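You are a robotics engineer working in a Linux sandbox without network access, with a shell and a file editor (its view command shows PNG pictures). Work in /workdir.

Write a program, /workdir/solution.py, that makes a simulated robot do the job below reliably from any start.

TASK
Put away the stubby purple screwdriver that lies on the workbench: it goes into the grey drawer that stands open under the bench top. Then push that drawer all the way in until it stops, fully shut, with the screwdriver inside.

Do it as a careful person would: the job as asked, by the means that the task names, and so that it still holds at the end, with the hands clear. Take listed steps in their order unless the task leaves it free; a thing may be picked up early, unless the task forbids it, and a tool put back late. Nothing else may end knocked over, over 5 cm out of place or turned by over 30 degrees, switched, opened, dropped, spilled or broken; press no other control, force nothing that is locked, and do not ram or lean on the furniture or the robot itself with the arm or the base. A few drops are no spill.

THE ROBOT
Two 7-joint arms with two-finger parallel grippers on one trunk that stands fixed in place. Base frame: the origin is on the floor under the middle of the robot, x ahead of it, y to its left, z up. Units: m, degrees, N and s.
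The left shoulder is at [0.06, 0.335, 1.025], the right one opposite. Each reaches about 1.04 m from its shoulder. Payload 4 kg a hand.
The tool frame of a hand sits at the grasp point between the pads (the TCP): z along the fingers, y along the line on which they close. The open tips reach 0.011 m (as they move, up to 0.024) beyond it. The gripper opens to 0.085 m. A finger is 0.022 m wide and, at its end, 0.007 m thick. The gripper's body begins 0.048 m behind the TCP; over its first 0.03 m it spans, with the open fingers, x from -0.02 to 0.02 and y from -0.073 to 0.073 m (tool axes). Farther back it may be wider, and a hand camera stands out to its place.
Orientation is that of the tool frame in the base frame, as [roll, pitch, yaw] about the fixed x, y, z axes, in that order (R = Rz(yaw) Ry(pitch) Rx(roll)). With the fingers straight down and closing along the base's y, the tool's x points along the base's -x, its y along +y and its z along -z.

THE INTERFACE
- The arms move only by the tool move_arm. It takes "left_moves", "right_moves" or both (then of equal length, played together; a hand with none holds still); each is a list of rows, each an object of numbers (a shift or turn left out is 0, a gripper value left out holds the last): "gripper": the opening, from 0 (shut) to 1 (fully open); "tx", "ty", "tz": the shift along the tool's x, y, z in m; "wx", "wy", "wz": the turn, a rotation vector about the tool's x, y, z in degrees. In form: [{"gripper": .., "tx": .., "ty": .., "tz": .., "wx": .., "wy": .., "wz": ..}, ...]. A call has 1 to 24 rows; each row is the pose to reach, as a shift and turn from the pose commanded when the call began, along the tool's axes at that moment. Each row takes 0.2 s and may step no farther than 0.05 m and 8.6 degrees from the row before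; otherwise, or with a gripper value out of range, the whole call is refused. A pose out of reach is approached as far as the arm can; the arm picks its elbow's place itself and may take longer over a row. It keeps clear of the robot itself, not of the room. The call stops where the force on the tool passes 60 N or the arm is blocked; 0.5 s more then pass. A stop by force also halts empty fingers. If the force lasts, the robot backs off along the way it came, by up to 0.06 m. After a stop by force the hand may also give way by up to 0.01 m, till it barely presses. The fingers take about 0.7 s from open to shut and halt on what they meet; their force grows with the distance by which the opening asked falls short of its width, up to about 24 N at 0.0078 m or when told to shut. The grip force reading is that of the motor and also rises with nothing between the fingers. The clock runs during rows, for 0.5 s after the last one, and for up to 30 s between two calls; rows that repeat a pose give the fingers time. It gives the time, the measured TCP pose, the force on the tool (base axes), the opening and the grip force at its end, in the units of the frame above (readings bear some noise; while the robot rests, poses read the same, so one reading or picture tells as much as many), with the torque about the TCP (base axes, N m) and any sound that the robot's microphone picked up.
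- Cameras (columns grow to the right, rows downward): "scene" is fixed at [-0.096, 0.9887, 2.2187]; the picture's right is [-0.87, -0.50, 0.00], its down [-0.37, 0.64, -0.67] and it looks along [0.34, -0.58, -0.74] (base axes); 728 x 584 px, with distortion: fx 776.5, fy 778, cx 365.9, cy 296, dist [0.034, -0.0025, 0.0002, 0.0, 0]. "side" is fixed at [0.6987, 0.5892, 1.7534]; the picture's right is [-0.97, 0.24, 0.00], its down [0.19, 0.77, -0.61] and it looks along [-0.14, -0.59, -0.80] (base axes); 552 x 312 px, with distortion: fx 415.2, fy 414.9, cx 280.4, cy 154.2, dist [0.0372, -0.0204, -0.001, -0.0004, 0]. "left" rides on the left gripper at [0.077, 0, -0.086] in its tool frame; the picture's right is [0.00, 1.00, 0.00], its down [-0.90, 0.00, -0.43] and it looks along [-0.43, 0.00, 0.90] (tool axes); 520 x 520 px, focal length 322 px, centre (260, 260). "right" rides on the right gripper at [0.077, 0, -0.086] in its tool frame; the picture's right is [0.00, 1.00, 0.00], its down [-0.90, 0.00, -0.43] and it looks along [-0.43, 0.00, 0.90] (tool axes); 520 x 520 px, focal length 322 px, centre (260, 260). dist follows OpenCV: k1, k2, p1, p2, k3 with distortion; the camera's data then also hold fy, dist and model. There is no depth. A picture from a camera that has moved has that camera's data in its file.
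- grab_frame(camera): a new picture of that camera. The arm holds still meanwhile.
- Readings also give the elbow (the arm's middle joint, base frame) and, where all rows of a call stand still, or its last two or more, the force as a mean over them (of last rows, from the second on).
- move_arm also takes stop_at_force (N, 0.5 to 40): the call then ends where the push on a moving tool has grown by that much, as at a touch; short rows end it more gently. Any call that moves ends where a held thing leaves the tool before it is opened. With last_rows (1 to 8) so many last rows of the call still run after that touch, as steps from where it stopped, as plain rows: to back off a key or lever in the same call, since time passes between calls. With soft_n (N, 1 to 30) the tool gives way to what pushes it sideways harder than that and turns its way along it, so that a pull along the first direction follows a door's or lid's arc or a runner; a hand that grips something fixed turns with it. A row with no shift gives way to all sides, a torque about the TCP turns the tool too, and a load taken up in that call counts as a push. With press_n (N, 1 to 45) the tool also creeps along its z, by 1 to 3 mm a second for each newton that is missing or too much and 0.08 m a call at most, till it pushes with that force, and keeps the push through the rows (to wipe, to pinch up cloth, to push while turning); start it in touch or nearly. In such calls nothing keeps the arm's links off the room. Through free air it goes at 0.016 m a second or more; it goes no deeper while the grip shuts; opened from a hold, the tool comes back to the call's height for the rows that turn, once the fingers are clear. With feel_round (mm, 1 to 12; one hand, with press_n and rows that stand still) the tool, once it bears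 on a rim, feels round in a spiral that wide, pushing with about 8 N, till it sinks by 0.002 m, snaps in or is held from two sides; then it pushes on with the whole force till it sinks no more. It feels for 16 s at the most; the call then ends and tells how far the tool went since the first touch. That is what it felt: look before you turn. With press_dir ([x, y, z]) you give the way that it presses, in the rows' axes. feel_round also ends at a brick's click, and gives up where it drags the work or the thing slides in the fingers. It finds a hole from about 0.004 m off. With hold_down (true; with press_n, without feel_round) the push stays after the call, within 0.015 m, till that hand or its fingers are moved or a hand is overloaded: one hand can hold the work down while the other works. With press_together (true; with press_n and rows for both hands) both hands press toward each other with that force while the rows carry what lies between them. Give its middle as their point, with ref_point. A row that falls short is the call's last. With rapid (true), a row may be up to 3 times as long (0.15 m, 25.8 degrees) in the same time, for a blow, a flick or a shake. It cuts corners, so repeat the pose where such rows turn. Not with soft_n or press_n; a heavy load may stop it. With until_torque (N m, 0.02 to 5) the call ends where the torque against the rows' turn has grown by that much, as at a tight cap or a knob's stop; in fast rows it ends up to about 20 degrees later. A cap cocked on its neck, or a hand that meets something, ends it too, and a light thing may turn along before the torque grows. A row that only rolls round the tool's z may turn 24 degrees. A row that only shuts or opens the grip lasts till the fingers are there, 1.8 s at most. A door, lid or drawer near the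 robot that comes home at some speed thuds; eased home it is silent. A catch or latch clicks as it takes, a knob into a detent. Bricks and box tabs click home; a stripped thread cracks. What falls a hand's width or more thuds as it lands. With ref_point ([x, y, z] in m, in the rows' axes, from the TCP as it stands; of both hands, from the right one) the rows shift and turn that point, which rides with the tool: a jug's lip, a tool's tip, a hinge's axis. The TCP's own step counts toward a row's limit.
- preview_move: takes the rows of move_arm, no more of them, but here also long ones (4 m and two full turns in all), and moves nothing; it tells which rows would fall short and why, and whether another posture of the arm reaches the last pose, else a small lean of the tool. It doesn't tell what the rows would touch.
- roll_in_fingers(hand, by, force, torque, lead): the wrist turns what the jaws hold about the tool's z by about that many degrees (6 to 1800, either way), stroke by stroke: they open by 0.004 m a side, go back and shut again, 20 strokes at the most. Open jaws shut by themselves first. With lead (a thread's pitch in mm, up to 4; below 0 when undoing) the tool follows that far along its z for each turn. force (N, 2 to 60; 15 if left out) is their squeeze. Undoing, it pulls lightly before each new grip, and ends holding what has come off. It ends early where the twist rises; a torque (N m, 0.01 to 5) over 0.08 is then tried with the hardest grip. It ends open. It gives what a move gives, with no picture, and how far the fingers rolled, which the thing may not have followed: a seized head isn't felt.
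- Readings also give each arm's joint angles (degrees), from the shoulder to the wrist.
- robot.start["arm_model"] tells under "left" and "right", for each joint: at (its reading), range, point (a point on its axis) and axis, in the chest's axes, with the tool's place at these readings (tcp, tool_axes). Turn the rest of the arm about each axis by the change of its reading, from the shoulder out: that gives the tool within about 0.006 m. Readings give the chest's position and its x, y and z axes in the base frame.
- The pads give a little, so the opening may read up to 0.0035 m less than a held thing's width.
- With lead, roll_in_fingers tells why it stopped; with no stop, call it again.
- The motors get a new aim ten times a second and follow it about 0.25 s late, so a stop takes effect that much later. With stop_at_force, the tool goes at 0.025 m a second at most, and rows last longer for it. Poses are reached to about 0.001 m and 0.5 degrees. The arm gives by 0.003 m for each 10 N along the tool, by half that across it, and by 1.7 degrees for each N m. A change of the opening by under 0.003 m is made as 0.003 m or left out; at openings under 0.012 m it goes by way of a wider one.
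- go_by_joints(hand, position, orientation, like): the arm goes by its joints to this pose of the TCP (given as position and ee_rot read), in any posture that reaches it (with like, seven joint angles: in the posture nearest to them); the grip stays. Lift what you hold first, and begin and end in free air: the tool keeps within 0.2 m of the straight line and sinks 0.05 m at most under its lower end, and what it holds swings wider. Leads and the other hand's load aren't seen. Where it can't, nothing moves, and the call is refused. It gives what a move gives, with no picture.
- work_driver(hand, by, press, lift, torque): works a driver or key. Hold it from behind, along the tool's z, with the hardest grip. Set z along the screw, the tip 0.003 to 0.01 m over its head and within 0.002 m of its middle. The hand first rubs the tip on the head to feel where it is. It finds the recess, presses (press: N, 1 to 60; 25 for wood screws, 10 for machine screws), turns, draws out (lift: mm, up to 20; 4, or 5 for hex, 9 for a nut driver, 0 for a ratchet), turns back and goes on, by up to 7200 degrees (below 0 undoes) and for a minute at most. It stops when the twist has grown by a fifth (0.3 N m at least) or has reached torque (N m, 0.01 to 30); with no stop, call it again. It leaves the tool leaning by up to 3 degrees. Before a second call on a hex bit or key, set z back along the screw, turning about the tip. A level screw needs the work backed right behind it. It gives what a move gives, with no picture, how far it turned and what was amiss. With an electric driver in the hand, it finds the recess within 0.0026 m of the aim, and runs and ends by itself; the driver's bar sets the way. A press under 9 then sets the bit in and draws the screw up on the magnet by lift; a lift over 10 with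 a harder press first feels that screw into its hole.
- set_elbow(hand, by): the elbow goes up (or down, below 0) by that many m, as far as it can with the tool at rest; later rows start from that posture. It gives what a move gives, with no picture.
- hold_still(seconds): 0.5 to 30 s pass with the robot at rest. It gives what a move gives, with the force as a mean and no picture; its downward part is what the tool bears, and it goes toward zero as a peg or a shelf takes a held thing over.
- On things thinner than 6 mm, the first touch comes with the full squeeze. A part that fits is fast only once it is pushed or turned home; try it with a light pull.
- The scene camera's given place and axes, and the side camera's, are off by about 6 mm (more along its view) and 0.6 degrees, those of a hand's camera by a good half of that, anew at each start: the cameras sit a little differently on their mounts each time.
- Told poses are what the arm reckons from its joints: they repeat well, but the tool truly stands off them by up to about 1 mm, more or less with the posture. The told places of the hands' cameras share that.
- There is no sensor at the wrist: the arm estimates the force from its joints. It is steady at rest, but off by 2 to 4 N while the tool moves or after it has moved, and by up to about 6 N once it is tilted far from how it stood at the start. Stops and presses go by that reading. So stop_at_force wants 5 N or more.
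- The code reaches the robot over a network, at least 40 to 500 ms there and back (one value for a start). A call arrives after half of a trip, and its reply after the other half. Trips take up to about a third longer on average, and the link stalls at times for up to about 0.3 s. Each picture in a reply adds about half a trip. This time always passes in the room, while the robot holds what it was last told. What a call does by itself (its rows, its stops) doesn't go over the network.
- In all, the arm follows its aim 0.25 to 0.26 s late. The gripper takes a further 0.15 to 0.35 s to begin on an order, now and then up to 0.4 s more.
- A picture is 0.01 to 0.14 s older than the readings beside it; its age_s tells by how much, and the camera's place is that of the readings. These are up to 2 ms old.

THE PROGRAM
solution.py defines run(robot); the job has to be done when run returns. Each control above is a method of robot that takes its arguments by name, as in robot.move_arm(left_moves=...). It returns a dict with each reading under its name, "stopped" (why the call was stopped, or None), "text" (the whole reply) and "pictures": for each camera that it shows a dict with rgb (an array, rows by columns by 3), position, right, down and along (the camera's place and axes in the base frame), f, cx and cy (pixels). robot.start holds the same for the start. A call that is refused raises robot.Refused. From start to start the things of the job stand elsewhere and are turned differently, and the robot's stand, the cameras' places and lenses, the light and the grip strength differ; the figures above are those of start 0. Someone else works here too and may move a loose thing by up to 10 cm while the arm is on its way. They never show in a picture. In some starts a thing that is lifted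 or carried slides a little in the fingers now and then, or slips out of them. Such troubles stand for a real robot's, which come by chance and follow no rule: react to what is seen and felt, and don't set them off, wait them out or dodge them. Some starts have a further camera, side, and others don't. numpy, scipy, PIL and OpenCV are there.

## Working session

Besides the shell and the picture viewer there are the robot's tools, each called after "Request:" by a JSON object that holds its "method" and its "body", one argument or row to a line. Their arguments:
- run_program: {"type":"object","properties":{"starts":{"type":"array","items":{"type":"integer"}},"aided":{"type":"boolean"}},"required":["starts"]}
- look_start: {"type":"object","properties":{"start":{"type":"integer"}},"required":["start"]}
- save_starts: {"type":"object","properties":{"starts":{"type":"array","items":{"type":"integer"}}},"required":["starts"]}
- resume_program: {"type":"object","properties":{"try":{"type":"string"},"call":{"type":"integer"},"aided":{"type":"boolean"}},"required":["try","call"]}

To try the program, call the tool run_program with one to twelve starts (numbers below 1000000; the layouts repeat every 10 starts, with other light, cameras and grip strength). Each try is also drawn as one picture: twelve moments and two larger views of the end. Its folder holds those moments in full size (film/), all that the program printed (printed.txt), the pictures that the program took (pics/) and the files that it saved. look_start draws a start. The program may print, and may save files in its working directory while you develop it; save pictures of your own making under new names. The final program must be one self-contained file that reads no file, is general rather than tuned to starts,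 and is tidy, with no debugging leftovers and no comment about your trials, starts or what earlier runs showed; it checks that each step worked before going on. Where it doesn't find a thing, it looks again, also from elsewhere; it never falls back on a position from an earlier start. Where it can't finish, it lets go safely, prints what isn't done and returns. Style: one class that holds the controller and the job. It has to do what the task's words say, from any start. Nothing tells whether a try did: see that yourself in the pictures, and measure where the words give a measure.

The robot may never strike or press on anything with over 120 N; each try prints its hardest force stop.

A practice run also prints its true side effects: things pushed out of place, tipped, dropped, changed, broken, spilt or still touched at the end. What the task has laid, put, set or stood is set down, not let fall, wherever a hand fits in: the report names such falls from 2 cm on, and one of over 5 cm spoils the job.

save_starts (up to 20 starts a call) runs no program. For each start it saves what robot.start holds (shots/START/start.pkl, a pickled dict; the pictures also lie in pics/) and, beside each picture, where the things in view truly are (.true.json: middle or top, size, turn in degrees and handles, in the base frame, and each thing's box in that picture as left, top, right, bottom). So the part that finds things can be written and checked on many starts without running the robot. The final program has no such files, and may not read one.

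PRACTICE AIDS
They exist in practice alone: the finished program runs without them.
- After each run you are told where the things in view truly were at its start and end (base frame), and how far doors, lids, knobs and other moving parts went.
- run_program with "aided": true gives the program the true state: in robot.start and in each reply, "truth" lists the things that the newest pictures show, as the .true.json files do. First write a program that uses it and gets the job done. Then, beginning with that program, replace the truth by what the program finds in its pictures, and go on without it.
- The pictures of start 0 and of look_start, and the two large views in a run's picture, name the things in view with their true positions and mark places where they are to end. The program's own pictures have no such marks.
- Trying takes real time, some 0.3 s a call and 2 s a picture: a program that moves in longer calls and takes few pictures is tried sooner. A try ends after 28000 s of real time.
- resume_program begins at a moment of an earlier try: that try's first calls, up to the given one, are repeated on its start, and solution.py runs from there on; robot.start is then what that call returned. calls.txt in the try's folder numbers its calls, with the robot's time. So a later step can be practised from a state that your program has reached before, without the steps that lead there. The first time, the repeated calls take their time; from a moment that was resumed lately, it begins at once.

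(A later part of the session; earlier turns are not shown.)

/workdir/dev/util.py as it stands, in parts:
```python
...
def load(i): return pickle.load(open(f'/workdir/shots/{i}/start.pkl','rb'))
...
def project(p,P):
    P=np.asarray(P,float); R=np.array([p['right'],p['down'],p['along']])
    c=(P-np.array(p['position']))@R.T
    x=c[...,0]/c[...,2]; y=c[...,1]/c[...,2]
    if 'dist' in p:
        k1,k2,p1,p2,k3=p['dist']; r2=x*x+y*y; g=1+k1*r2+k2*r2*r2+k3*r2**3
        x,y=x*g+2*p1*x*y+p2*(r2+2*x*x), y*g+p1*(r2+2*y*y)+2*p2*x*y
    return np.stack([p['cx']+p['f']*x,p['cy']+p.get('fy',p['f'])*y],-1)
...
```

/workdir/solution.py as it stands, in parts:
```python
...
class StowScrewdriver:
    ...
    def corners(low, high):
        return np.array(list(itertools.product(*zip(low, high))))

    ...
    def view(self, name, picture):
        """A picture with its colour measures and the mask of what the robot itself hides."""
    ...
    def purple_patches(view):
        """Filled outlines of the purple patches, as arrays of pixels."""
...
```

Request:
{"method": "run_program", "body": {
  "starts": [1,2,3,4,5,6,7,8,9]
}}

```text
start 1: the program ran to its end; ended at 99 s after 43 calls; force stops 0; side effects: none; picture: runs/005_start1/film.png
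truly, at the start (base frame, m): purple stubby screwdriver middle [0.733, 0.381, 0.871], turned 147.0 degrees; left workbench drawer middle [0.52, 0.174, 0.735], slid to 0.27 (shut 0.0, open 0.565); new air filter middle [0.636, 0.594, 0.89], turned -45.0 degrees; new blue fifteen amp fuse middle [0.75, 0.453, 0.875], turned -45.0 degrees; fifteen amp spare fuse holder middle [0.75, 0.453, 0.866], turned -45.0 degrees; new green thirty amp fuse middle [0.799, 0.502, 0.875], turned -45.0 degrees; fuse tester key middle [0.833, 0.38, 0.89], slid to -0.0 (shut 0.0, open 0.002); thirty amp spare fuse holder middle [0.799, 0.502, 0.866], turned -45.0 degrees; fuse tester middle [0.856, 0.403, 0.879], turned -45.0 degrees
truly, at the end (base frame, m): purple stubby screwdriver middle [0.722, 0.227, 0.718], turned 135.0 degrees; left workbench drawer middle [0.711, 0.365, 0.735], slid to -0.0 (shut 0.0, open 0.565)
truly, parts that move: left workbench drawer slides from 0 (shut) to 565 (open) mm: 270 at the start, -0 to 270 on the way, -0 at the end; fuse tester key slides from 0 (shut) to 2 (open) mm: -0 at the start, -0 to -0 on the way, -0 at the end; relay tester key slides from 0 (shut) to 2 (open) mm: -0 at the start, -0 to -0 on the way, -0 at the end; right air box clip turns from 0 (shut) to 70 (open) degrees: -0 at the start, -0 to -0 on the way, -0 at the end; middle workbench drawer slides from 0 (shut) to 565 (open) mm: 0 at the start, 0 to 0 on the way, 0 at the end
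0.21621143] 0.727333622286142 3.0765000000000002
second fit [ 0.52441263  0.17968283  0.86701871 44.63636798  0.21089833] 0.6872069974514676 3.64025
seen {'place': 'bench', 'position': array([0.74224624, 0.37639602, 0.87801871]), 'size': np.float64(0.6750314418646084), 'yaw': np.float64(146.20315925415818), 'length': np.float64(0.050086421123977085), 'distance': np.float64(0.42587148364533467), 'cut': False} [ 0.29321772 -0.01307374  0.011     ]
grasp {'hand': 'left', 'turn': 180, 'skew': 0, 'tilt': 10, 'roll': 180, 'opening': 0.046, 'room': np.float64(22.96279651189687), 'cost': 0.25}
   sighting {'place': 'bench', 'position': array([0.741 , 0.3725, 0.878 ]), 'size': np.float64(0.7961), 'yaw': np.float64(146.3438), 'length': np.float64(0.0468), 'distance': np.float64(0.2619), 'cut': False}
   sighting {'place': 'bench', 'position': array([0.7428, 0.371 , 0.878 ]), 'size': np.float64(0.7482), 'yaw': np.float64(145.5122), 'length': np.float64(0.0473), 'distance': np.float64(0.1608), 'cut': False}
   felt 0.8598695293416667 [ 0.2 -0.1  1.5] 0.0464
   closed 0.0221 32.9 [ 1.5 -1.  -0.8] 0.8621166461131896
   carried None 0.0221 
   carried None 0.0221 
   carried None 0.0221 
   set down True -0.14868370288588406 [0.8 0.1 0.7] 0.0221
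seen {'place': 'drawer', 'position': array([0.53566556, 0.02593938, 0.71786953]), 'size': np.float64(0.9340109047936046), 'yaw': np.float64(134.58021442276694), 'length': np.float64(0.04946688450337486), 'distance': np.float64(0.3451607163763631), 'cut': False} [-0.10001353 -0.11730716 -0.142     ]
push left {'wide': -0.15, 'slant': 0, 'first_tilt': 45, 'last_tilt': 85, 'roll': 30, 'gaps': (np.float64(0.03699888538916916), np.float64(0.02584600997290576), np.float64(0.11553260977256882))}
    4 None -0.2095 -10.257778280979055 [69.3 71.9  1.9 60.4 44.9 77.  75. ]
    5 None -0.1767 -19.608452986751548 [69.3 74.1  4.7 60.9 47.4 77.5 73.9]
    6 None -0.1348 -18.191575299772545 [68.7 77.5  8.1 60.5 50.1 78.4 72.5]
    7 None -0.0994 -19.876031901791087 [68.  80.1 10.9 61.  52.7 78.1 70.9]
    8 None -0.0664 -19.539090035748494 [67.5 83.4 14.  60.9 55.3 78.3 69.1]
    9 None -0.0328 -20.239002293307063 [66.1 87.1 16.8 59.2 57.4 79.1 68.4]
    10 None 0.0023 -19.05175430800484 [64.5 91.5 20.3 56.6 59.6 80.5 67.1]
    11 None 0.0358 -18.051951862405293 [62.1 91.2 21.6 58.6 61.3 77.2 65.9]
    12 None 0.0599 -36.9153630953463 [60.3 91.2 22.5 59.4 62.6 75.1 65.4]
    0.06 -41.88116651498144 , 1.0]]
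    0.0599 -46.55964524163171 , 1.0]]

start 2: the program ran to its end; ended at 95 s after 47 calls; force stops 0; side effects: none; picture: runs/005_start2/film.png
truly, at the start (base frame, m): purple stubby screwdriver middle [0.907, 0.016, 0.871], turned -9.0 degrees; left workbench drawer inside top [0.754, 0.005, 0.707], turned -90.0 degrees; left workbench drawer middle [0.641, 0.005, 0.735], slid to 0.27 (shut 0.0, open 0.565)
truly, at the end (base frame, m): purple stubby screwdriver middle [0.826, -0.013, 0.718], turned -90.0 degrees; left workbench drawer middle [0.911, 0.005, 0.735], slid to -0.0 (shut 0.0, open 0.565)
truly, parts that move: left workbench drawer slides from 0 (shut) to 565 (open) mm: 270 at the start, -0 to 270 on the way, -0 at the end; fuse tester key slides from 0 (shut) to 2 (open) mm: -0 at the start, -0 to -0 on the way, -0 at the end; relay tester key slides from 0 (shut) to 2 (open) mm: -0 at the start, -0 to -0 on the way, -0 at the end; middle workbench drawer slides from 0 (shut) to 565 (open) mm: 0 at the start, 0 to 0 on the way, 0 at the end
 'length': np.float64(0.05260331105818055), 'distance': np.float64(1.1650669870575663), 'cut': False} [0.23529436 0.00804533 0.011     ]
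grasp {'hand': 'left', 'turn': 180, 'skew': 0, 'tilt': 40, 'roll': 180, 'opening': 0.046, 'room': np.float64(24.43752744474139), 'cost': 4.0}
   sighting {'place': 'bench', 'position': array([0.889 , 0.0225, 0.876 ]), 'size': np.float64(0.851), 'yaw': np.float64(170.89), 'length': np.float64(0.0491), 'distance': np.float64(0.2635), 'cut': False}
   sighting {'place': 'bench', 'position': array([0.889 , 0.0229, 0.876 ]), 'size': np.float64(0.8571), 'yaw': np.float64(170.0774), 'length': np.float64(0.0491), 'distance': np.float64(0.1682), 'cut': False}
   felt 0.8599993277599491 [ 0.2  0.  -1.1] 0.0464
   closed 0.022 36.3 [-0.6  1.7 -0.9] 0.861467990607591
   carried None 0.022 
   carried None 0.022 
   carried None 0.022 
   set down True -0.1456925342120563 [ 0.3 -1.2  1.4] 0.022
seen {'place': 'drawer', 'position': array([0.56037767, 0.00653252, 0.71799933]), 'size': np.float64(0.9984742643553194), 'yaw': np.float64(89.52042376069048), 'length': np.float64(0.05008956832555171), 'distance': np.float64(0.35778090161632253), 'cut': False} [-9.20344255e-02  1.31791493e-04 -1.42000000e-01]
push left {'wide': -0.15, 'slant': 0, 'first_tilt': 45, 'last_tilt': 85, 'roll': 0, 'gaps': (np.float64(0.04248624608798544), np.float64(0.029354417505363564), np.float64(0.07766916645104069))}
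    4 None -0.2107 -10.916926624378522 [83.6 60.7 12.2 97.3 77.3 39.3 32.4]
    5 None -0.1709 -9.304389740056706 [84.1 65.2 16.3 94.9 82.4 40.3 26.5]
    6 None -0.1361 -9.307079660844812 [84.  69.6 19.7 92.4 86.5 41.7 21.8]
    7 None -0.102 -10.103933380247348 [84.  74.7 23.8 89.  88.8 43.2 18.1]
    8 None -0.0673 -11.399437114457081 [82.7 79.6 26.6 84.8 90.9 45.6 15.4]
    9 None -0.0334 -10.394515642609727 [80.8 84.9 28.9 78.9 91.1 48.9 14.7]
    10 None 0.001 -9.30214813939995 [78.1 90.5 31.4 71.9 91.3 52.1 14. ]
    11 None 0.0373 -9.405733695491007 [74.4 91.7 32.7 67.3 92.5 50.2 15.9]
    12 stopped in row 17 (left hand): the force on the tool changed by as much as was asked; the commanded pose now lies on the row's line, as far along as the tool got 0.0546 -1.8111899140082635 [72.3 92.4 32.8 64.2 91.9 50.  18.3]
    0.0547 -6.517419162738899 , 1.0]]
    0.0546 -13.427661183537179 , 1.0]]
    0.0546 -20.138801854517666 , 1.0]]
    0.0547 -26.647702934760897 , 1.0]]
    0.0547 -31.45572445905718 , 1.0]]
    0.0547 -38.367311440249516 1.0]]

start 3: the program ran to its end; ended at 95 s after 46 calls; force stops 0; side effects: none; picture: runs/005_start3/film.png
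truly, at the start (base frame, m): purple stubby screwdriver middle [0.72, 0.06, 0.871], turned -46.0 degrees; left workbench drawer inside top [0.6, 0.254, 0.707], turned -45.0 degrees; left workbench drawer middle [0.52, 0.175, 0.735], slid to 0.27 (shut 0.0, open 0.565); new air filter middle [0.636, 0.594, 0.89], turned -45.0 degrees; new blue fifteen amp fuse middle [0.749, 0.453, 0.875], turned -45.0 degrees; fifteen amp spare fuse holder middle [0.749, 0.453, 0.866], turned -45.0 degrees; new green thirty amp fuse middle [0.799, 0.502, 0.875], turned -45.0 degrees; thirty amp spare fuse holder middle [0.799, 0.502, 0.866], turned -45.0 degrees; fuse tester key middle [0.833, 0.381, 0.89], slid to -0.0 (shut 0.0, open 0.002); fuse tester middle [0.855, 0.403, 0.879], turned -45.0 degrees
truly, at the end (base frame, m): purple stubby screwdriver middle [0.747, 0.204, 0.718], turned -45.0 degrees; left workbench drawer middle [0.711, 0.366, 0.735], slid to -0.0 (shut 0.0, open 0.565)
truly, parts that move: left workbench drawer slides from 0 (shut) to 565 (open) mm: 270 at the start, -0 to 270 on the way, -0 at the end; fuse tester key slides from 0 (shut) to 2 (open) mm: -0 at the start, -0 to -0 on the way, -0 at the end; relay tester key slides from 0 (shut) to 2 (open) mm: -0 at the start, -0 to -0 on the way, -0 at the end; test pen key slides from 0 (shut) to 2 (open) mm: -0 at the start, -0 to -0 on the way, -0 at the end; middle workbench drawer slides from 0 (shut) to 565 (open) mm: 0 at the start, 0 to 0 on the way, 0 at the end
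017), 'length': np.float64(0.05143391021044668), 'distance': np.float64(0.44288907591990817), 'cut': False} [ 0.0519628  -0.20812427  0.011     ]
grasp {'hand': 'left', 'turn': 180, 'skew': 0, 'tilt': 10, 'roll': 180, 'opening': 0.046, 'room': np.float64(21.19523457618874), 'cost': 0.25}
   sighting {'place': 'bench', 'position': array([0.7086, 0.0679, 0.8656]), 'size': np.float64(0.8785), 'yaw': np.float64(133.5343), 'length': np.float64(0.0481), 'distance': np.float64(0.2619), 'cut': False}
   sighting {'place': 'bench', 'position': array([0.7079, 0.0687, 0.8656]), 'size': np.float64(0.87), 'yaw': np.float64(134.0712), 'length': np.float64(0.0503), 'distance': np.float64(0.1618), 'cut': False}
   felt 0.8587966036027551 [ 0.8 -1.   0.8] 0.0464
   closed 0.022 23.9 [ 0.7 -0.3 -1.2] 0.8605281394638806
   carried None 0.022 
   carried None 0.022 
   carried None 0.022 
   set down True -0.15109929333087402 [ 1.7 -1.   0.9] 0.022
seen {'place': 'drawer', 'position': array([0.54485093, 0.02140838, 0.7167966 ]), 'size': np.float64(0.9606642397777594), 'yaw': np.float64(135.4288565132468), 'length': np.float64(0.04866958662972815), 'distance': np.float64(0.34511523257999566), 'cut': False} [-0.10063017 -0.12322641 -0.142     ]
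push left {'wide': -0.15, 'slant': 0, 'first_tilt': 45, 'last_tilt': 85, 'roll': 0, 'gaps': (np.float64(0.042486246087985444), np.float64(0.02935837821848265), np.float64(0.11752490000857274))}
    4 None -0.2143 -7.499601942496687 [69.4 72.4  3.  58.8 43.3 77.2 46.2]
    5 None -0.1746 -9.903760092891114 [69.3 75.2  6.3 59.2 46.3 77.8 44.9]
    6 None -0.138 -9.840906045006273 [68.8 77.3  9.2 60.3 49.  77.2 43.6]
    7 None -0.1027 -10.685718475851335 [68.2 80.7 12.2 59.5 51.4 78.1 42.5]
    8 None -0.0695 -9.697199454150475 [67.5 83.8 15.3 59.4 53.8 78.1 40.3]
    9 None -0.0336 -7.85644005125155 [66.3 87.8 18.6 57.9 56.3 78.9 39.1]
    10 None 0.0005 -8.139282186592071 [64.6 91.9 21.6 55.6 58.4 79.9 38.3]
    11 None 0.0342 -8.27927480227137 [62.  91.8 22.8 56.8 59.7 77.1 37.7]
    12 stopped in row 23 (left hand): the force on the tool changed by as much as was asked; the commanded pose now lies on the row's line, as far along as the tool got 0.0557 0.49054553567392994 [60.5 92.  23.7 57.5 60.6 75.4 36.8]
    0.0557 -2.905845611597859 , 1.0]]
    0.0557 -7.505030060062341 , 1.0]]
    0.0557 -12.104500198925017 , 1.0]]
    0.0557 -16.774252336025533 , 1.0]]
    0.0557 -21.374293855684595 , 1.0]]
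    0.0557 -24.560696079437438 , 1.0]]

start 4: the program ran to its end; ended at 880 s after 1293 calls; force stops 0; side effects: none; picture: runs/005_start4/film.png
truly, at the start (base frame, m): purple stubby screwdriver middle [0.642, -0.107, 0.871], turned 5.0 degrees; left workbench drawer middle [0.528, -0.167, 0.735], slid to 0.27 (shut 0.0, open 0.565)
truly, at the end (base frame, m): purple stubby screwdriver middle [0.642, -0.107, 0.871], turned 5.0 degrees; left workbench drawer middle [0.528, -0.167, 0.735], slid to 0.27 (shut 0.0, open 0.565); fifteen amp spare fuse holder middle [0.806, -0.396, 0.866], turned -135.0 degrees; new air filter middle [0.948, -0.283, 0.89], turned -135.0 degrees; fuse tester key middle [0.734, -0.479, 0.89], slid to -0.0 (shut 0.0, open 0.002); thirty amp spare fuse holder middle [0.856, -0.445, 0.866], turned -135.0 degrees; fuse tester middle [0.757, -0.502, 0.879], turned -135.0 degrees
truly, parts that move: left workbench drawer slides from 0 (shut) to 565 (open) mm: 270 at the start, 270 to 270 on the way, 270 at the end; fuse tester key slides from 0 (shut) to 2 (open) mm: -0 at the start, -0 to -0 on the way, -0 at the end
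'bench', 'position': array([ 0.6322, -0.1086,  0.8721]), 'size': np.float64(0.8273), 'yaw': np.float64(-175.952), 'length': np.float64(0.0516), 'distance': np.float64(0.1569), 'cut': True}
   sighting {'place': 'bench', 'position': array([ 0.6324, -0.1088,  0.8721]), 'size': np.float64(0.8252), 'yaw': np.float64(-175.7487), 'length': np.float64(0.0515), 'distance': np.float64(0.1566), 'cut': True}
grasp {'hand': 'right', 'turn': 0, 'skew': 0, 'tilt': 0, 'roll': 0, 'opening': 0.046, 'room': np.float64(22.99757310051092), 'cost': 0.0}
   sighting {'place': 'bench', 'position': array([ 0.6314, -0.1081,  0.8721]), 'size': np.float64(0.8707), 'yaw': np.float64(-175.6156), 'length': np.float64(0.0494), 'distance': np.float64(0.2581), 'cut': False}
   sighting {'place': 'bench', 'position': array([ 0.6323, -0.1088,  0.8721]), 'size': np.float64(0.8279), 'yaw': np.float64(-176.1516), 'length': np.float64(0.0516), 'distance': np.float64(0.1557), 'cut': True}
   sighting {'place': 'bench', 'position': array([ 0.6323, -0.1086,  0.8721]), 'size': np.float64(0.8295), 'yaw': np.float64(-176.0644), 'length': np.float64(0.0517), 'distance': np.float64(0.156), 'cut': True}
   sighting {'place': 'bench', 'position': array([ 0.632 , -0.1088,  0.8721]), 'size': np.float64(0.8328), 'yaw': np.float64(-176.2138), 'length': np.float64(0.0516), 'distance': np.float64(0.1563), 'cut': True}
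grasp {'hand': 'right', 'turn': 0, 'skew': 0, 'tilt': 0, 'roll': 0, 'opening': 0.046, 'room': np.float64(23.05933838855077), 'cost': 0.0}
   sighting {'place': 'bench', 'position': array([ 0.6313, -0.1086,  0.8721]), 'size': np.float64(0.8679), 'yaw': np.float64(-175.7875), 'length': np.float64(0.0494), 'distance': np.float64(0.2578), 'cut': False}
   sighting {'place': 'bench', 'position': array([ 0.632 , -0.109 ,  0.8721]), 'size': np.float64(0.8295), 'yaw': np.float64(-176.2359), 'length': np.float64(0.0515), 'distance': np.float64(0.1556), 'cut': True}
   sighting {'place': 'bench', 'position': array([ 0.6319, -0.1086,  0.8721]), 'size': np.float64(0.8227), 'yaw': np.float64(-176.1406), 'length': np.float64(0.0517), 'distance': np.float64(0.1559), 'cut': True}
   sighting {'place': 'bench', 'position': array([ 0.6322, -0.1087,  0.8721]), 'size': np.float64(0.8309), 'yaw': np.float64(-175.9532), 'length': np.float64(0.0515), 'distance': np.float64(0.1564), 'cut': True}
Trying again: the hand could not be brought over the screwdriver.
Not done: the screwdriver could not be put into the drawer.

start 5: the program ran to its end; ended at 107 s after 47 calls; force stops 0; side effects: none; picture: runs/005_start5/film.png
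truly, at the start (base frame, m): purple stubby screwdriver middle [0.454, -0.377, 0.871], turned 15.0 degrees; left workbench drawer middle [0.528, -0.237, 0.735], slid to 0.27 (shut 0.0, open 0.565); brake fluid test pen middle [0.509, -0.743, 0.87], turned -135.0 degrees
truly, at the end (base frame, m): purple stubby screwdriver middle [0.667, -0.356, 0.718], turned 45.0 degrees; left workbench drawer middle [0.719, -0.428, 0.735], slid to -0.0 (shut 0.0, open 0.565)
truly, parts that move: left workbench drawer slides from 0 (shut) to 565 (open) mm: 270 at the start, -0 to 270 on the way, -0 at the end; relay tester key slides from 0 (shut) to 2 (open) mm: -0 at the start, -0 to -0 on the way, -0 at the end; fuse tester key slides from 0 (shut) to 2 (open) mm: -0 at the start, -0 to -0 on the way, -0 at the end; middle workbench drawer slides from 0 (shut) to 565 (open) mm: 0 at the start, 0 to 0 on the way, 0 at the end
': np.float64(0.04934873594483416), 'distance': np.float64(0.4112573652385212), 'cut': False} [ 0.02946747 -0.16401703  0.011     ]
grasp {'hand': 'right', 'turn': 0, 'skew': 0, 'tilt': 10, 'roll': 0, 'opening': 0.046, 'room': np.float64(32.59581850778096), 'cost': 0.25}
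   sighting {'place': 'bench', 'position': array([ 0.4403, -0.3807,  0.8701]), 'size': np.float64(0.8466), 'yaw': np.float64(-165.4717), 'length': np.float64(0.0501), 'distance': np.float64(0.2572), 'cut': False}
   sighting {'place': 'bench', 'position': array([ 0.4418, -0.3805,  0.8701]), 'size': np.float64(0.7808), 'yaw': np.float64(-166.3621), 'length': np.float64(0.0534), 'distance': np.float64(0.1529), 'cut': False}
   felt 0.8597708301779858 [-0.2  1.1  0.7] 0.046
   closed 0.0218 27.2 [-0.9  0.4 -1.1] 0.8613358712380643
   carried None 0.0218 
   carried None 0.0218 
   carried None 0.0218 
   set down True -0.15160755078740407 [-1.   0.8  0.2] 0.0218
seen {'place': 'drawer', 'position': array([ 0.46612115, -0.17625616,  0.71777083]), 'size': np.float64(0.9699659406353005), 'yaw': np.float64(-135.31090547664635), 'length': np.float64(0.0498918101579791), 'distance': np.float64(0.32519842240984514), 'cut': False} [-0.09595532 -0.00062926 -0.142     ]
push right {'wide': 0.15, 'slant': 0, 'first_tilt': 45, 'last_tilt': 85, 'roll': -30, 'gaps': (np.float64(0.036998885389169164), np.float64(0.02583722525732568), np.float64(0.14643205218776092))}
    4 None -0.2116 -8.700969677988281 [67.  66.7  3.3 75.  47.4 68.5 69.9]
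    5 None -0.1699 -9.198927086239722 [67.1 69.6  7.  75.9 50.9 68.3 67.5]
    6 None -0.1352 -7.992542639165638 [66.8 72.5 10.  75.8 53.5 68.6 65.7]
    7 None -0.1025 -10.180897353520871 [66.3 75.8 12.8 74.9 55.7 69.5 64.5]
    8 None -0.067 -10.746576542733521 [65.7 80.  16.2 73.8 58.3 70.3 62. ]
    9 None -0.0337 -9.342338962003131 [64.7 84.3 19.4 71.9 60.5 71.3 60.4]
    10 None 0.001 -9.61654621661505 [63.  88.9 22.5 69.2 62.5 72.7 59.3]
    11 None 0.0359 -7.848466737248812 [60.3 88.9 24.  70.3 64.6 69.4 58.3]
    12 stopped in row 23 (right hand): the force on the tool changed by as much as was asked; the commanded pose now lies on the row's line, as far along as the tool got 0.057 -3.040193628941287 [58.6 89.3 25.1 70.  65.7 68.3 57.8]
    0.0571 -6.366546983255977 , 1.0]]
    0.0571 -11.537997964045935 , 1.0]]
    0.0571 -16.494995157344196 , 1.0]]
    0.0572 -21.382278491221 , 1.0]]
    0.0571 -26.268897798944387 , 1.0]]
    0.0572 -31.58840883857167 , 1.0]]

start 6: the program ran to its end; ended at 91 s after 42 calls; force stops 0; side effects: none; picture: runs/005_start6/film.png
truly, at the start (base frame, m): purple stubby screwdriver middle [0.675, -0.069, 0.871], turned 52.0 degrees; left workbench drawer middle [0.528, -0.167, 0.735], slid to 0.27 (shut 0.0, open 0.565); test pen key middle [0.552, -0.629, 0.88], slid to -0.0 (shut 0.0, open 0.002); relay tester key middle [0.649, -0.564, 0.89], slid to -0.0 (shut 0.0, open 0.002); brake fluid test pen middle [0.508, -0.672, 0.87], turned -135.0 degrees; fuse tester key middle [0.734, -0.479, 0.89], slid to -0.0 (shut 0.0, open 0.002); relay tester middle [0.672, -0.587, 0.879], turned -135.0 degrees
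truly, at the end (base frame, m): purple stubby screwdriver middle [0.749, -0.198, 0.718], turned 45.0 degrees; left workbench drawer middle [0.719, -0.358, 0.735], slid to -0.0 (shut 0.0, open 0.565)
truly, parts that move: left workbench drawer slides from 0 (shut) to 565 (open) mm: 270 at the start, -0 to 270 on the way, -0 at the end; test pen key slides from 0 (shut) to 2 (open) mm: -0 at the start, -0 to -0 on the way, -0 at the end; relay tester key slides from 0 (shut) to 2 (open) mm: -0 at the start, -0 to -0 on the way, -0 at the end; fuse tester key slides from 0 (shut) to 2 (open) mm: -0 at the start, -0 to -0 on the way, -0 at the end
86007670419 3.718166666666667
second fit [  0.53213243  -0.17150526   0.863558   -44.12716097   0.20864922] 0.7830997954635651 4.275333333333334
seen {'place': 'bench', 'position': array([ 0.67030714, -0.06525014,  0.874558  ]), 'size': np.float64(0.5038264232860582), 'yaw': np.float64(52.54757581768135), 'length': np.float64(0.03061129103829869), 'distance': np.float64(0.5544230768170819), 'cut': False} [0.02520083 0.17247411 0.011     ]
grasp {'hand': 'right', 'turn': 0, 'skew': 0, 'tilt': 10, 'roll': 180, 'opening': 0.046, 'room': np.float64(34.23375269323748), 'cost': 0.25}
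   sighting {'place': 'bench', 'position': array([ 0.6646, -0.0809,  0.8746]), 'size': np.float64(0.8838), 'yaw': np.float64(51.9127), 'length': np.float64(0.0484), 'distance': np.float64(0.2628), 'cut': False}
   sighting {'place': 'bench', 'position': array([ 0.6654, -0.0801,  0.8746]), 'size': np.float64(0.8681), 'yaw': np.float64(51.1033), 'length': np.float64(0.0502), 'distance': np.float64(0.1596), 'cut': False}
   felt 0.8597942402303019 [0.7 0.3 1.2] 0.0465
   closed 0.0221 31.8 [ 0.4  2.7 -2.5] 0.8621088729920647
   carried None 0.0221 
   carried None 0.0221 
   carried None 0.0221 
   set down True -0.15074287766976802 [ 1.   1.4 -0.7] 0.0221
seen {'place': 'drawer', 'position': array([ 0.54576668, -0.01911125,  0.71779424]), 'size': np.float64(0.9956137428384638), 'yaw': np.float64(45.15452963106086), 'length': np.float64(0.05073004784041238), 'distance': np.float64(0.3431813764889149), 'cut': False} [-0.0963182   0.11888075 -0.142     ]
push right {'wide': 0.15, 'slant': 0, 'first_tilt': 45, 'last_tilt': 85, 'roll': -30, 'gaps': (np.float64(0.036998885389169164), np.float64(0.02585566504108669), np.float64(0.1184716998675708))}
    4 None -0.2081 -12.641739654097053 [69.1 72.6  1.9 58.6 45.3 77.3 75.9]
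    5 None -0.1721 -19.500956721753184 [68.8 75.1  4.7 58.5 47.8 78.3 75.4]
    6 None -0.1326 -18.13714371221392 [68.3 77.9  8.  59.  50.6 78.4 73.4]
    7 None -0.0989 -19.10905664584293 [67.7 80.6 10.8 59.1 53.1 78.5 72.4]
    8 None -0.0644 -17.183932485180833 [67.  84.3 14.  58.1 55.5 79.2 70.7]
    9 None -0.0328 -20.390318435363447 [65.7 88.2 17.  55.7 57.4 80.6 69.9]
    10 None 0.0022 -19.495960934886096 [64.2 92.1 20.3 54.5 60.1 80.8 68.4]
    11 None 0.0362 -20.63366346024459 [61.6 91.9 21.4 55.9 61.5 77.9 67.7]
    12 None 0.0615 -34.80578572981394 [59.6 91.9 22.3 56.1 62.6 75.9 67.4]
    0.0615 -39.77219340062116 , 1.0]]
    0.0615 -44.19237014341838 , 1.0]]

start 7: the program ran to its end; ended at 94 s after 41 calls; force stops 0; side effects: none; picture: runs/005_start7/film.png
truly, at the start (base frame, m): purple stubby screwdriver middle [0.408, -0.384, 0.871], turned -87.0 degrees; left workbench drawer middle [0.528, -0.167, 0.735], slid to 0.27 (shut 0.0, open 0.565); test pen key middle [0.552, -0.629, 0.88], slid to -0.0 (shut 0.0, open 0.002); relay tester key middle [0.649, -0.564, 0.89], slid to -0.0 (shut 0.0, open 0.002); brake fluid test pen middle [0.509, -0.672, 0.87], turned -135.0 degrees; relay tester middle [0.672, -0.587, 0.879], turned -135.0 degrees; fuse tester key middle [0.734, -0.479, 0.89], slid to -0.0 (shut 0.0, open 0.002); fuse tester middle [0.757, -0.502, 0.879], turned -135.0 degrees; brass hose union middle [0.531, -0.755, 0.872], turned -135.0 degrees; breather valve middle [0.616, -0.727, 0.872], turned -135.0 degrees; new blue fifteen amp fuse middle [0.806, -0.396, 0.875], turned -135.0 degrees; fifteen amp spare fuse holder middle [0.806, -0.396, 0.866], turned -135.0 degrees; black charger clamp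 middle [0.372, -0.844, 0.869], turned -135.0 degrees; thirty amp spare fuse holder middle [0.856, -0.445, 0.866], turned -135.0 degrees
truly, at the end (base frame, m): purple stubby screwdriver middle [0.648, -0.303, 0.718], turned -135.0 degrees; left workbench drawer middle [0.719, -0.358, 0.735], slid to -0.0 (shut 0.0, open 0.565)
truly, parts that move: left workbench drawer slides from 0 (shut) to 565 (open) mm: 270 at the start, -0 to 270 on the way, -0 at the end; test pen key slides from 0 (shut) to 2 (open) mm: -0 at the start, -0 to -0 on the way, -0 at the end; relay tester key slides from 0 (shut) to 2 (open) mm: -0 at the start, -0 to -0 on the way, -0 at the end; fuse tester key slides from 0 (shut) to 2 (open) mm: -0 at the start, -0 to -0 on the way, -0 at the end
  -44.8409856    0.21830953] 0.488930995610774 1.6987500000000004
second fit [  0.53303656  -0.17256239   0.85525033 -44.53514608   0.21385396] 0.6679809985166825 2.9646666666666666
seen {'place': 'bench', 'position': array([ 0.4110866 , -0.36803304,  0.86625033]), 'size': np.float64(0.8597800266393149), 'yaw': np.float64(92.68888489617903), 'length': np.float64(0.047755989618062995), 'distance': np.float64(0.30107966338745923), 'cut': False} [ 0.05016427 -0.22486465  0.011     ]
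grasp {'hand': 'right', 'turn': 180, 'skew': 0, 'tilt': 10, 'roll': 0, 'opening': 0.046, 'room': np.float64(26.16818739770872), 'cost': 0.25}
   sighting {'place': 'bench', 'position': array([ 0.4092, -0.3733,  0.8663]), 'size': np.float64(0.8193), 'yaw': np.float64(93.4728), 'length': np.float64(0.0509), 'distance': np.float64(0.2592), 'cut': False}
   sighting {'place': 'bench', 'position': array([ 0.4091, -0.3717,  0.8663]), 'size': np.float64(0.7803), 'yaw': np.float64(93.3174), 'length': np.float64(0.0541), 'distance': np.float64(0.1535), 'cut': False}
   felt 0.8596451039459222 [0.8 1.6 1.2] 0.0464
   closed 0.022 26.9 [ 1.3 -0.5  0.2] 0.8615744215787509
   carried None 0.022 
   carried None 0.022 
   carried None 0.022 
   set down True -0.15129756520631288 [-0.5  0.1  1.5] 0.022
seen {'place': 'drawer', 'position': array([ 0.46527462, -0.10524387,  0.7176451 ]), 'size': np.float64(0.8965145034036186), 'yaw': np.float64(45.473458482570415), 'length': np.float64(0.04912490576928806), 'distance': np.float64(0.3258929856381796), 'cut': False} [-0.09551571  0.0004614  -0.142     ]
push right {'wide': 0.15, 'slant': 15, 'first_tilt': 45, 'last_tilt': 85, 'roll': 0, 'gaps': (np.float64(0.036299039012328865), np.float64(0.009205424522911404), np.float64(0.10054458833076316))}
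    4 None -0.211 -7.990617335587218 [72.2 66.6  4.5 75.7 53.2 62.  44. ]
    5 None -0.1794 -18.675036234426887 [73.2 68.9  8.1 77.3 56.6 61.7 40.3]
    6 None -0.1358 -17.82424128059807 [73.3 71.8 12.3 79.4 60.6 60.5 35.9]
    7 None -0.1011 -18.539356390742928 [73.6 75.3 16.  79.6 63.3 61.1 31.7]
    8 None -0.067 -20.080024279155626 [73.7 79.  20.2 80.  65.5 60.5 28.6]
    9 None -0.0319 -18.809568706494442 [73.  83.7 23.8 78.9 67.9 61.5 24.9]
    10 None 0.0024 -19.356877567695914 [71.8 88.2 27.1 77.7 70.2 62.1 21.2]
    11 None 0.0375 -19.41783325983945 [69.1 89.  28.9 78.  72.2 59.9 19.8]
    12 None 0.0593 -39.222910740304016 [67.6 89.2 30.3 79.2 74.5 57.6 17.9]
    0.0593 -43.90572510121173 , 1.0]]

start 8: the program ran to its end; ended at 106 s after 46 calls; force stops 0; side effects: none; picture: runs/005_start8/film.png
truly, at the start (base frame, m): purple stubby screwdriver middle [0.652, 0.099, 0.871], turned -145.0 degrees; left workbench drawer middle [0.541, 0.205, 0.735], slid to 0.27 (shut 0.0, open 0.565)
truly, at the end (base frame, m): purple stubby screwdriver middle [0.719, 0.193, 0.718], turned -90.0 degrees; left workbench drawer middle [0.811, 0.205, 0.735], slid to -0.0 (shut 0.0, open 0.565)
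truly, parts that move: left workbench drawer slides from 0 (shut) to 565 (open) mm: 270 at the start, -0 to 270 on the way, -0 at the end; relay tester key slides from 0 (shut) to 2 (open) mm: -0 at the start, -0 to -0 on the way, -0 at the end; fuse tester key slides from 0 (shut) to 2 (open) mm: -0 at the start, -0 to -0 on the way, -0 at the end; middle workbench drawer slides from 0 (shut) to 565 (open) mm: 0 at the start, 0 to 0 on the way, 0 at the end
8147), 'distance': np.float64(0.45135768014725036), 'cut': False} [ 0.10949636 -0.0911813   0.011     ]
grasp {'hand': 'left', 'turn': 180, 'skew': 0, 'tilt': 10, 'roll': 0, 'opening': 0.046, 'room': np.float64(31.49226270595784), 'cost': 0.25}
   sighting {'place': 'bench', 'position': array([0.6644, 0.1047, 0.8746]), 'size': np.float64(0.8278), 'yaw': np.float64(-144.5609), 'length': np.float64(0.0497), 'distance': np.float64(0.2606), 'cut': False}
   sighting {'place': 'bench', 'position': array([0.6617, 0.104 , 0.8746]), 'size': np.float64(0.7563), 'yaw': np.float64(-143.2226), 'length': np.float64(0.0511), 'distance': np.float64(0.1539), 'cut': False}
   felt 0.8601087966895453 [-1.   1.1  0.9] 0.0464
   closed 0.022 28.6 [-1.  -0.6 -0.8] 0.8620166461131896
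   carried None 0.022 
   carried None 0.022 
   carried None 0.022 
   set down True -0.15002297023376265 [1.  0.3 1.2] 0.022
seen {'place': 'drawer', 'position': array([0.45204783, 0.20754185, 0.7181088 ]), 'size': np.float64(0.975741060812632), 'yaw': np.float64(90.03549009644998), 'length': np.float64(0.049912031383049324), 'distance': np.float64(0.32762253187464935), 'cut': False} [-0.09449148  0.00394896 -0.142     ]
push left {'wide': -0.15, 'slant': 30, 'first_tilt': 45, 'last_tilt': 85, 'roll': 90, 'gaps': (np.float64(0.02090474169683167), np.float64(0.015294232329865431), np.float64(0.02643471681848606))}
    4 None -0.208 -9.593244460485774 [ 87.   57.2   4.8 113.4  57.5  51.6 103.1]
    5 None -0.1697 -13.200960594944974 [ 85.9  61.2   7.5 109.9  59.8  54.  103.5]
    6 None -0.1342 -14.296751332052555 [ 86.2  66.6  11.3 105.6  60.8  56.7 103.8]
    7 None -0.0983 -12.808748372582613 [ 84.8  70.8  13.8 101.5  62.6  58.9 104.3]
    8 None -0.064 -14.115907193152507 [ 83.5  75.8  16.4  96.4  63.8  61.9 104.9]
    9 None -0.0295 -13.82010212740924 [ 81.9  81.1  19.   90.8  65.   65.  105.8]
    10 None 0.0055 -13.226696469771984 [ 80.5  86.4  22.7  84.8  65.5  67.  106.8]
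    11 None 0.0404 -14.92906005628878 [ 76.9  87.3  23.9  80.8  66.9  66.5 109.8]
    12 stopped in row 20 (left hand): the force on the tool changed by as much as was asked; the commanded pose now lies on the row's line, as far along as the tool got 0.061 -3.9933447609355848 [ 74.8  87.9  24.4  77.8  67.7  66.6 111.3]
    0.061 -7.692081473561718 
    0.061 -13.387789821014096 
    0.061 -18.882903241908487 
    0.061 -23.673839639340756 , 1.0]]
    0.0611 -29.26895126915569 , 1.0]]
    0.0611 -34.56526528964282 , 1.0]]

start 9: the program ran to its end; ended at 91 s after 47 calls; force stops 0; side effects: none; picture: runs/005_start9/film.png
truly, at the start (base frame, m): purple stubby screwdriver middle [0.792, 0.2, 0.871], turned -72.0 degrees; left workbench drawer inside top [0.671, 0.325, 0.707], turned -45.0 degrees; left workbench drawer middle [0.591, 0.245, 0.735], slid to 0.27 (shut 0.0, open 0.565)
truly, at the end (base frame, m): purple stubby screwdriver middle [0.705, 0.345, 0.718], turned -90.0 degrees; left workbench drawer middle [0.782, 0.436, 0.735], slid to -0.0 (shut 0.0, open 0.565)
truly, parts that move: left workbench drawer slides from 0 (shut) to 565 (open) mm: 270 at the start, -0 to 270 on the way, -0 at the end; fuse tester key slides from 0 (shut) to 2 (open) mm: -0 at the start, -0 to -0 on the way, -0 at the end; relay tester key slides from 0 (shut) to 2 (open) mm: -0 at the start, -0 to -0 on the way, -0 at the end; test pen key slides from 0 (shut) to 2 (open) mm: -0 at the start, -0 to -0 on the way, -0 at the end; middle workbench drawer slides from 0 (shut) to 565 (open) mm: 0 at the start, 0 to 0 on the way, 0 at the end
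.47991033497994956), 'cut': False} [ 0.10755444 -0.16033341  0.011     ]
grasp {'hand': 'left', 'turn': 190, 'skew': 10, 'tilt': 20, 'roll': 180, 'opening': 0.0525, 'room': np.float64(13.259494030117764), 'cost': np.float64(3.685126492470559)}
   sighting {'place': 'bench', 'position': array([0.7871, 0.212 , 0.8734]), 'size': np.float64(0.88), 'yaw': np.float64(108.6138), 'length': np.float64(0.0476), 'distance': np.float64(0.2639), 'cut': False}
   sighting {'place': 'bench', 'position': array([0.7868, 0.2117, 0.8734]), 'size': np.float64(0.8705), 'yaw': np.float64(109.2014), 'length': np.float64(0.0484), 'distance': np.float64(0.1652), 'cut': False}
   felt 0.8609191733096585 [-0.3  0.5  0. ] 0.0525
   closed 0.022 42.8 [-1.  -0.5 -1.9] 0.862678961555559
   carried None 0.022 
   carried None 0.022 
   carried None 0.022 
   set down True -0.15173687327446206 [-0.3 -0.2  0.2] 0.022
seen {'place': 'drawer', 'position': array([0.51430587, 0.16737469, 0.71891917]), 'size': np.float64(0.9698348636847646), 'yaw': np.float64(90.65345419750385), 'length': np.float64(0.04980748369165938), 'distance': np.float64(0.35198600328030677), 'cut': False} [-0.11650328  0.0004367  -0.142     ]
push left {'wide': -0.15, 'slant': -15, 'first_tilt': 75, 'last_tilt': 85, 'roll': -30, 'gaps': (np.float64(0.03623178146169346), np.float64(0.01645956280171484), np.float64(0.06492025835948237))}
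    4 None -0.2123 -8.062264913409404 [69.2 80.1  3.6 75.6 74.8 77.9 -5. ]
    5 None -0.1728 -10.11176005588248 [66.8 80.3  5.8 78.  77.4 75.4 -7. ]
    6 None -0.1359 -8.063532767754586 [64.8 81.3  8.3 79.9 80.4 73.4 -9.5]
    7 None -0.1021 -9.546709978910213 [ 62.6  82.3  10.5  80.4  82.6  71.9 -11.4]
    8 None -0.0669 -8.914911446248531 [ 59.8  83.2  12.   81.1  85.9  70.6 -13.6]
    9 None -0.0318 -8.98546346497349 [ 57.4  84.1  14.3  81.3  88.6  68.8 -15.2]
    10 None 0.0025 -9.696372033190107 [ 55.   85.8  16.6  80.6  91.2  67.7 -16.9]
    11 None 0.0389 -8.567222770004458 [ 52.   86.3  18.5  79.9  93.6  65.4 -18.4]
    12 stopped in row 20 (left hand): the force on the tool changed by as much as was asked; the commanded pose now lies on the row's line, as far along as the tool got 0.0583 -2.8315896565872425 [ 50.4  86.5  19.5  80.   95.   64.  -18.4]
    0.0582 -7.069465233879246 , 1.0]]
    0.0582 -12.154598963043355 , 1.0]]
    0.058 -16.108998611090335 , 1.0]]
    0.0581 -21.475072560809103 , 1.0]]
    0.0581 -26.277047324314488 , 1.0]]
    0.0581 -31.291629034753637 , 1.0]]
```

```bash
cd /workdir && ls runs/005_start4/pics | head -16 && python3 - <<'E'
import cv2,glob,numpy as np
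def pick(run,idx):
    fs=sorted(f for f in glob.glob(f'runs/{run}/pics/*.png') if not f.split('/')[-1].startswith('000'))
    return [cv2.resize(cv2.imread(fs[i]),(390,390)) for i in idx]
r1=pick('005_start4',[1,2])+pick('005_start8',[2,3])
r2=pick('005_start6',[2,3,4,5])
r3=pick('004_start0',[2,3,4,5])
cv2.imwrite('pics/m1.png',np.vstack([np.hstack(r) for r in (r1,r2,r3)]))
E
```

```text
000_left.json
000_left.png
000_right.json
000_right.png
000_scene.json
000_scene.png
000_side.json
000_side.png
005_right.json
005_right.png
010_right.json
010_right.png
013_right.json
013_right.png
016_right.json
016_right.png
```

View /workdir/pics/m1.png

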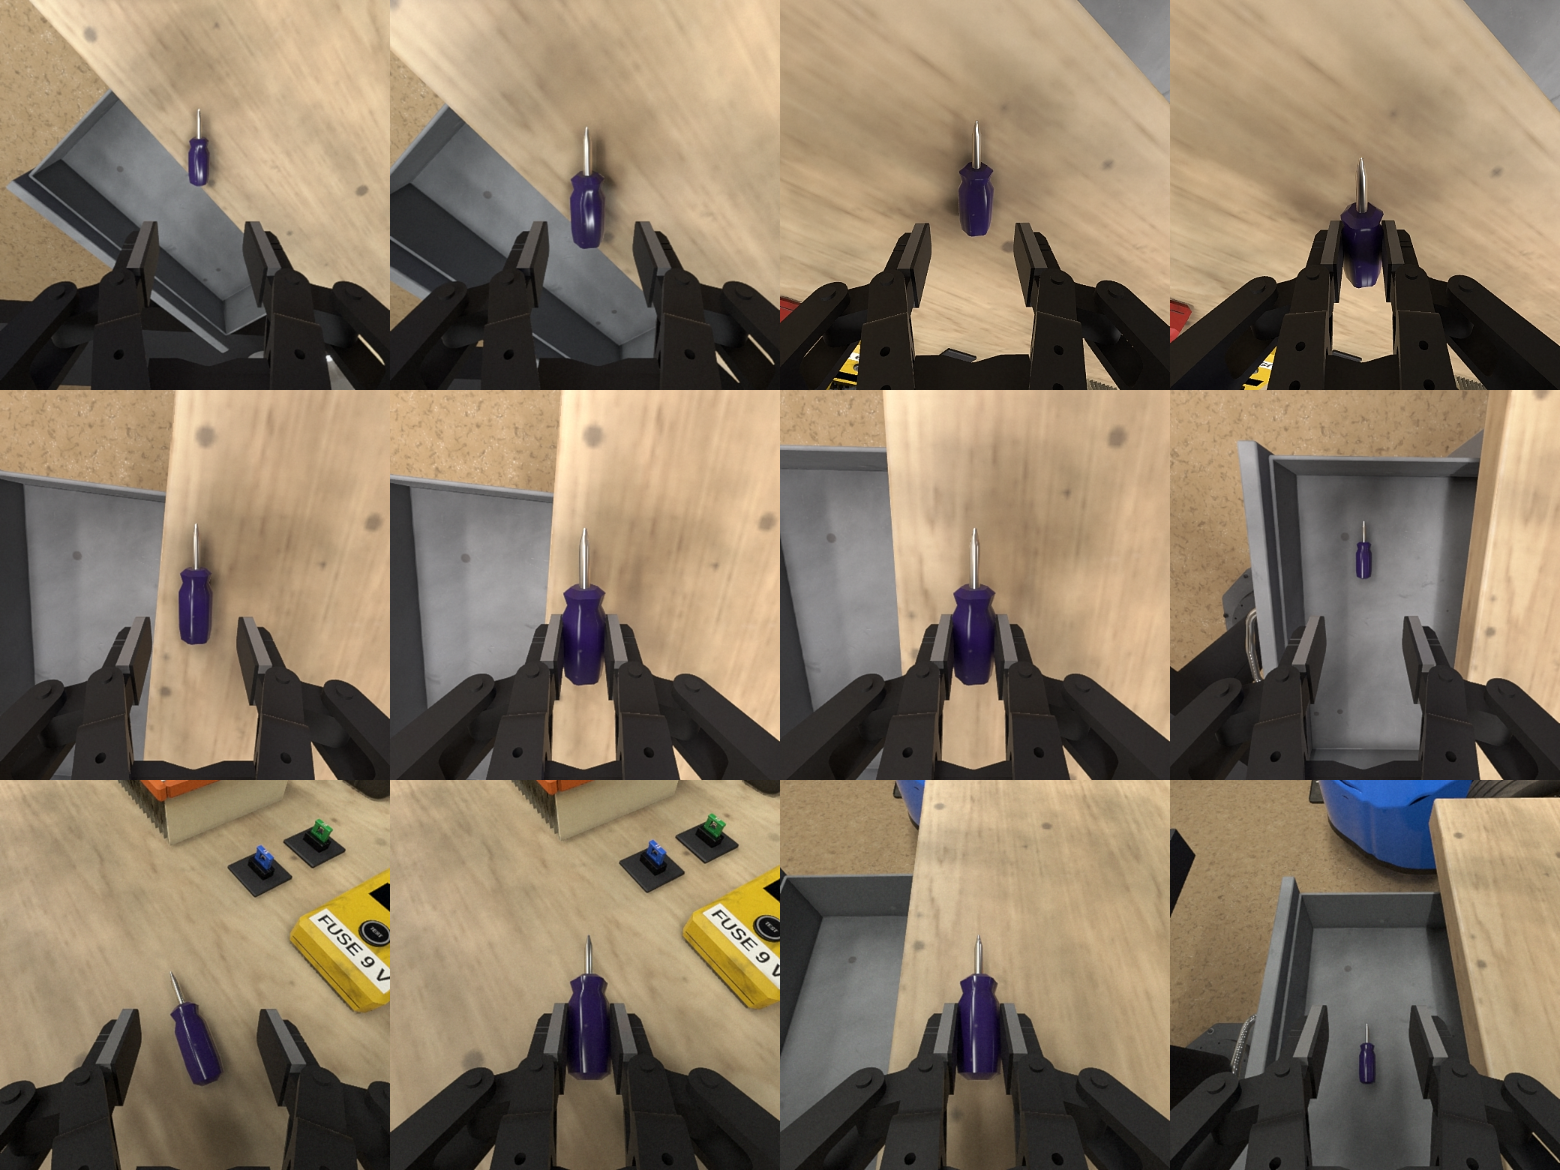

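```bash
cd /workdir && cat > dev/cutcheck.py <<'E'
import sys,types,json; sys.path.insert(0,'dev'); sys.path.insert(0,'.')
from util import *
from solution import StowScrewdriver as C
s=load(4); j=C(types.SimpleNamespace(start=s))
p=json.load(open('runs/005_start4/pics/013_right.json')); p['rgb']=cv2.imread('runs/005_start4/pics/013_right.png')[...,::-1].copy()
v=j.view('right',p); px=j.purple_patches(v)[0].astype(int)
for name,box in dict(beam=j.BEAM,mast=j.MAST,ped=((-.1,-.1,0),(.1,.1,.7)),foot=((-.22,-.22,0),(.22,.22,.08))).items():
    uv,d=j.project(v,j.corners(*box)); m=np.zeros((520,520),np.uint8)
    if (d>.01).sum()>=3: cv2.fillConvexPoly(m,cv2.convexHull(np.clip(uv[d>.01],-5e3,5e3).astype(np.int32)),1)
    m=cv2.dilate(m,np.ones((13,13),np.uint8)); print(name,m[px[:,1],px[:,0]].mean().round(2))
print(j.arms['left']['links'], j.arms['left']['range'].tolist())
E
python3 dev/cutcheck.py; python3 - <<'E'
import cv2,glob,numpy as np
def pick(run,idx):
    fs=sorted(f for f in glob.glob(f'/workdir/runs/{run}/pics/*.png') if not f.split('/')[-1].startswith('000'))
    return [cv2.resize(cv2.imread(fs[i]),(330,330)) for i in idx]
cv2.imwrite('/workdir/pics/m1.png',np.vstack([np.hstack(pick(r,[2,3,4,5])) for r in ('005_start2','005_start1')]))
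E
```

```text
beam 0.0
mast 0.0
ped 0.13
foot 0.78
[0.42079551 0.31445089 0.30950013] [[-175.0, 175.0], [-126.0, 126.0], [-175.0, 175.0], [2.0, 145.0], [-175.0, 175.0], [-117.0, 117.0], [-175.0, 175.0]]
```

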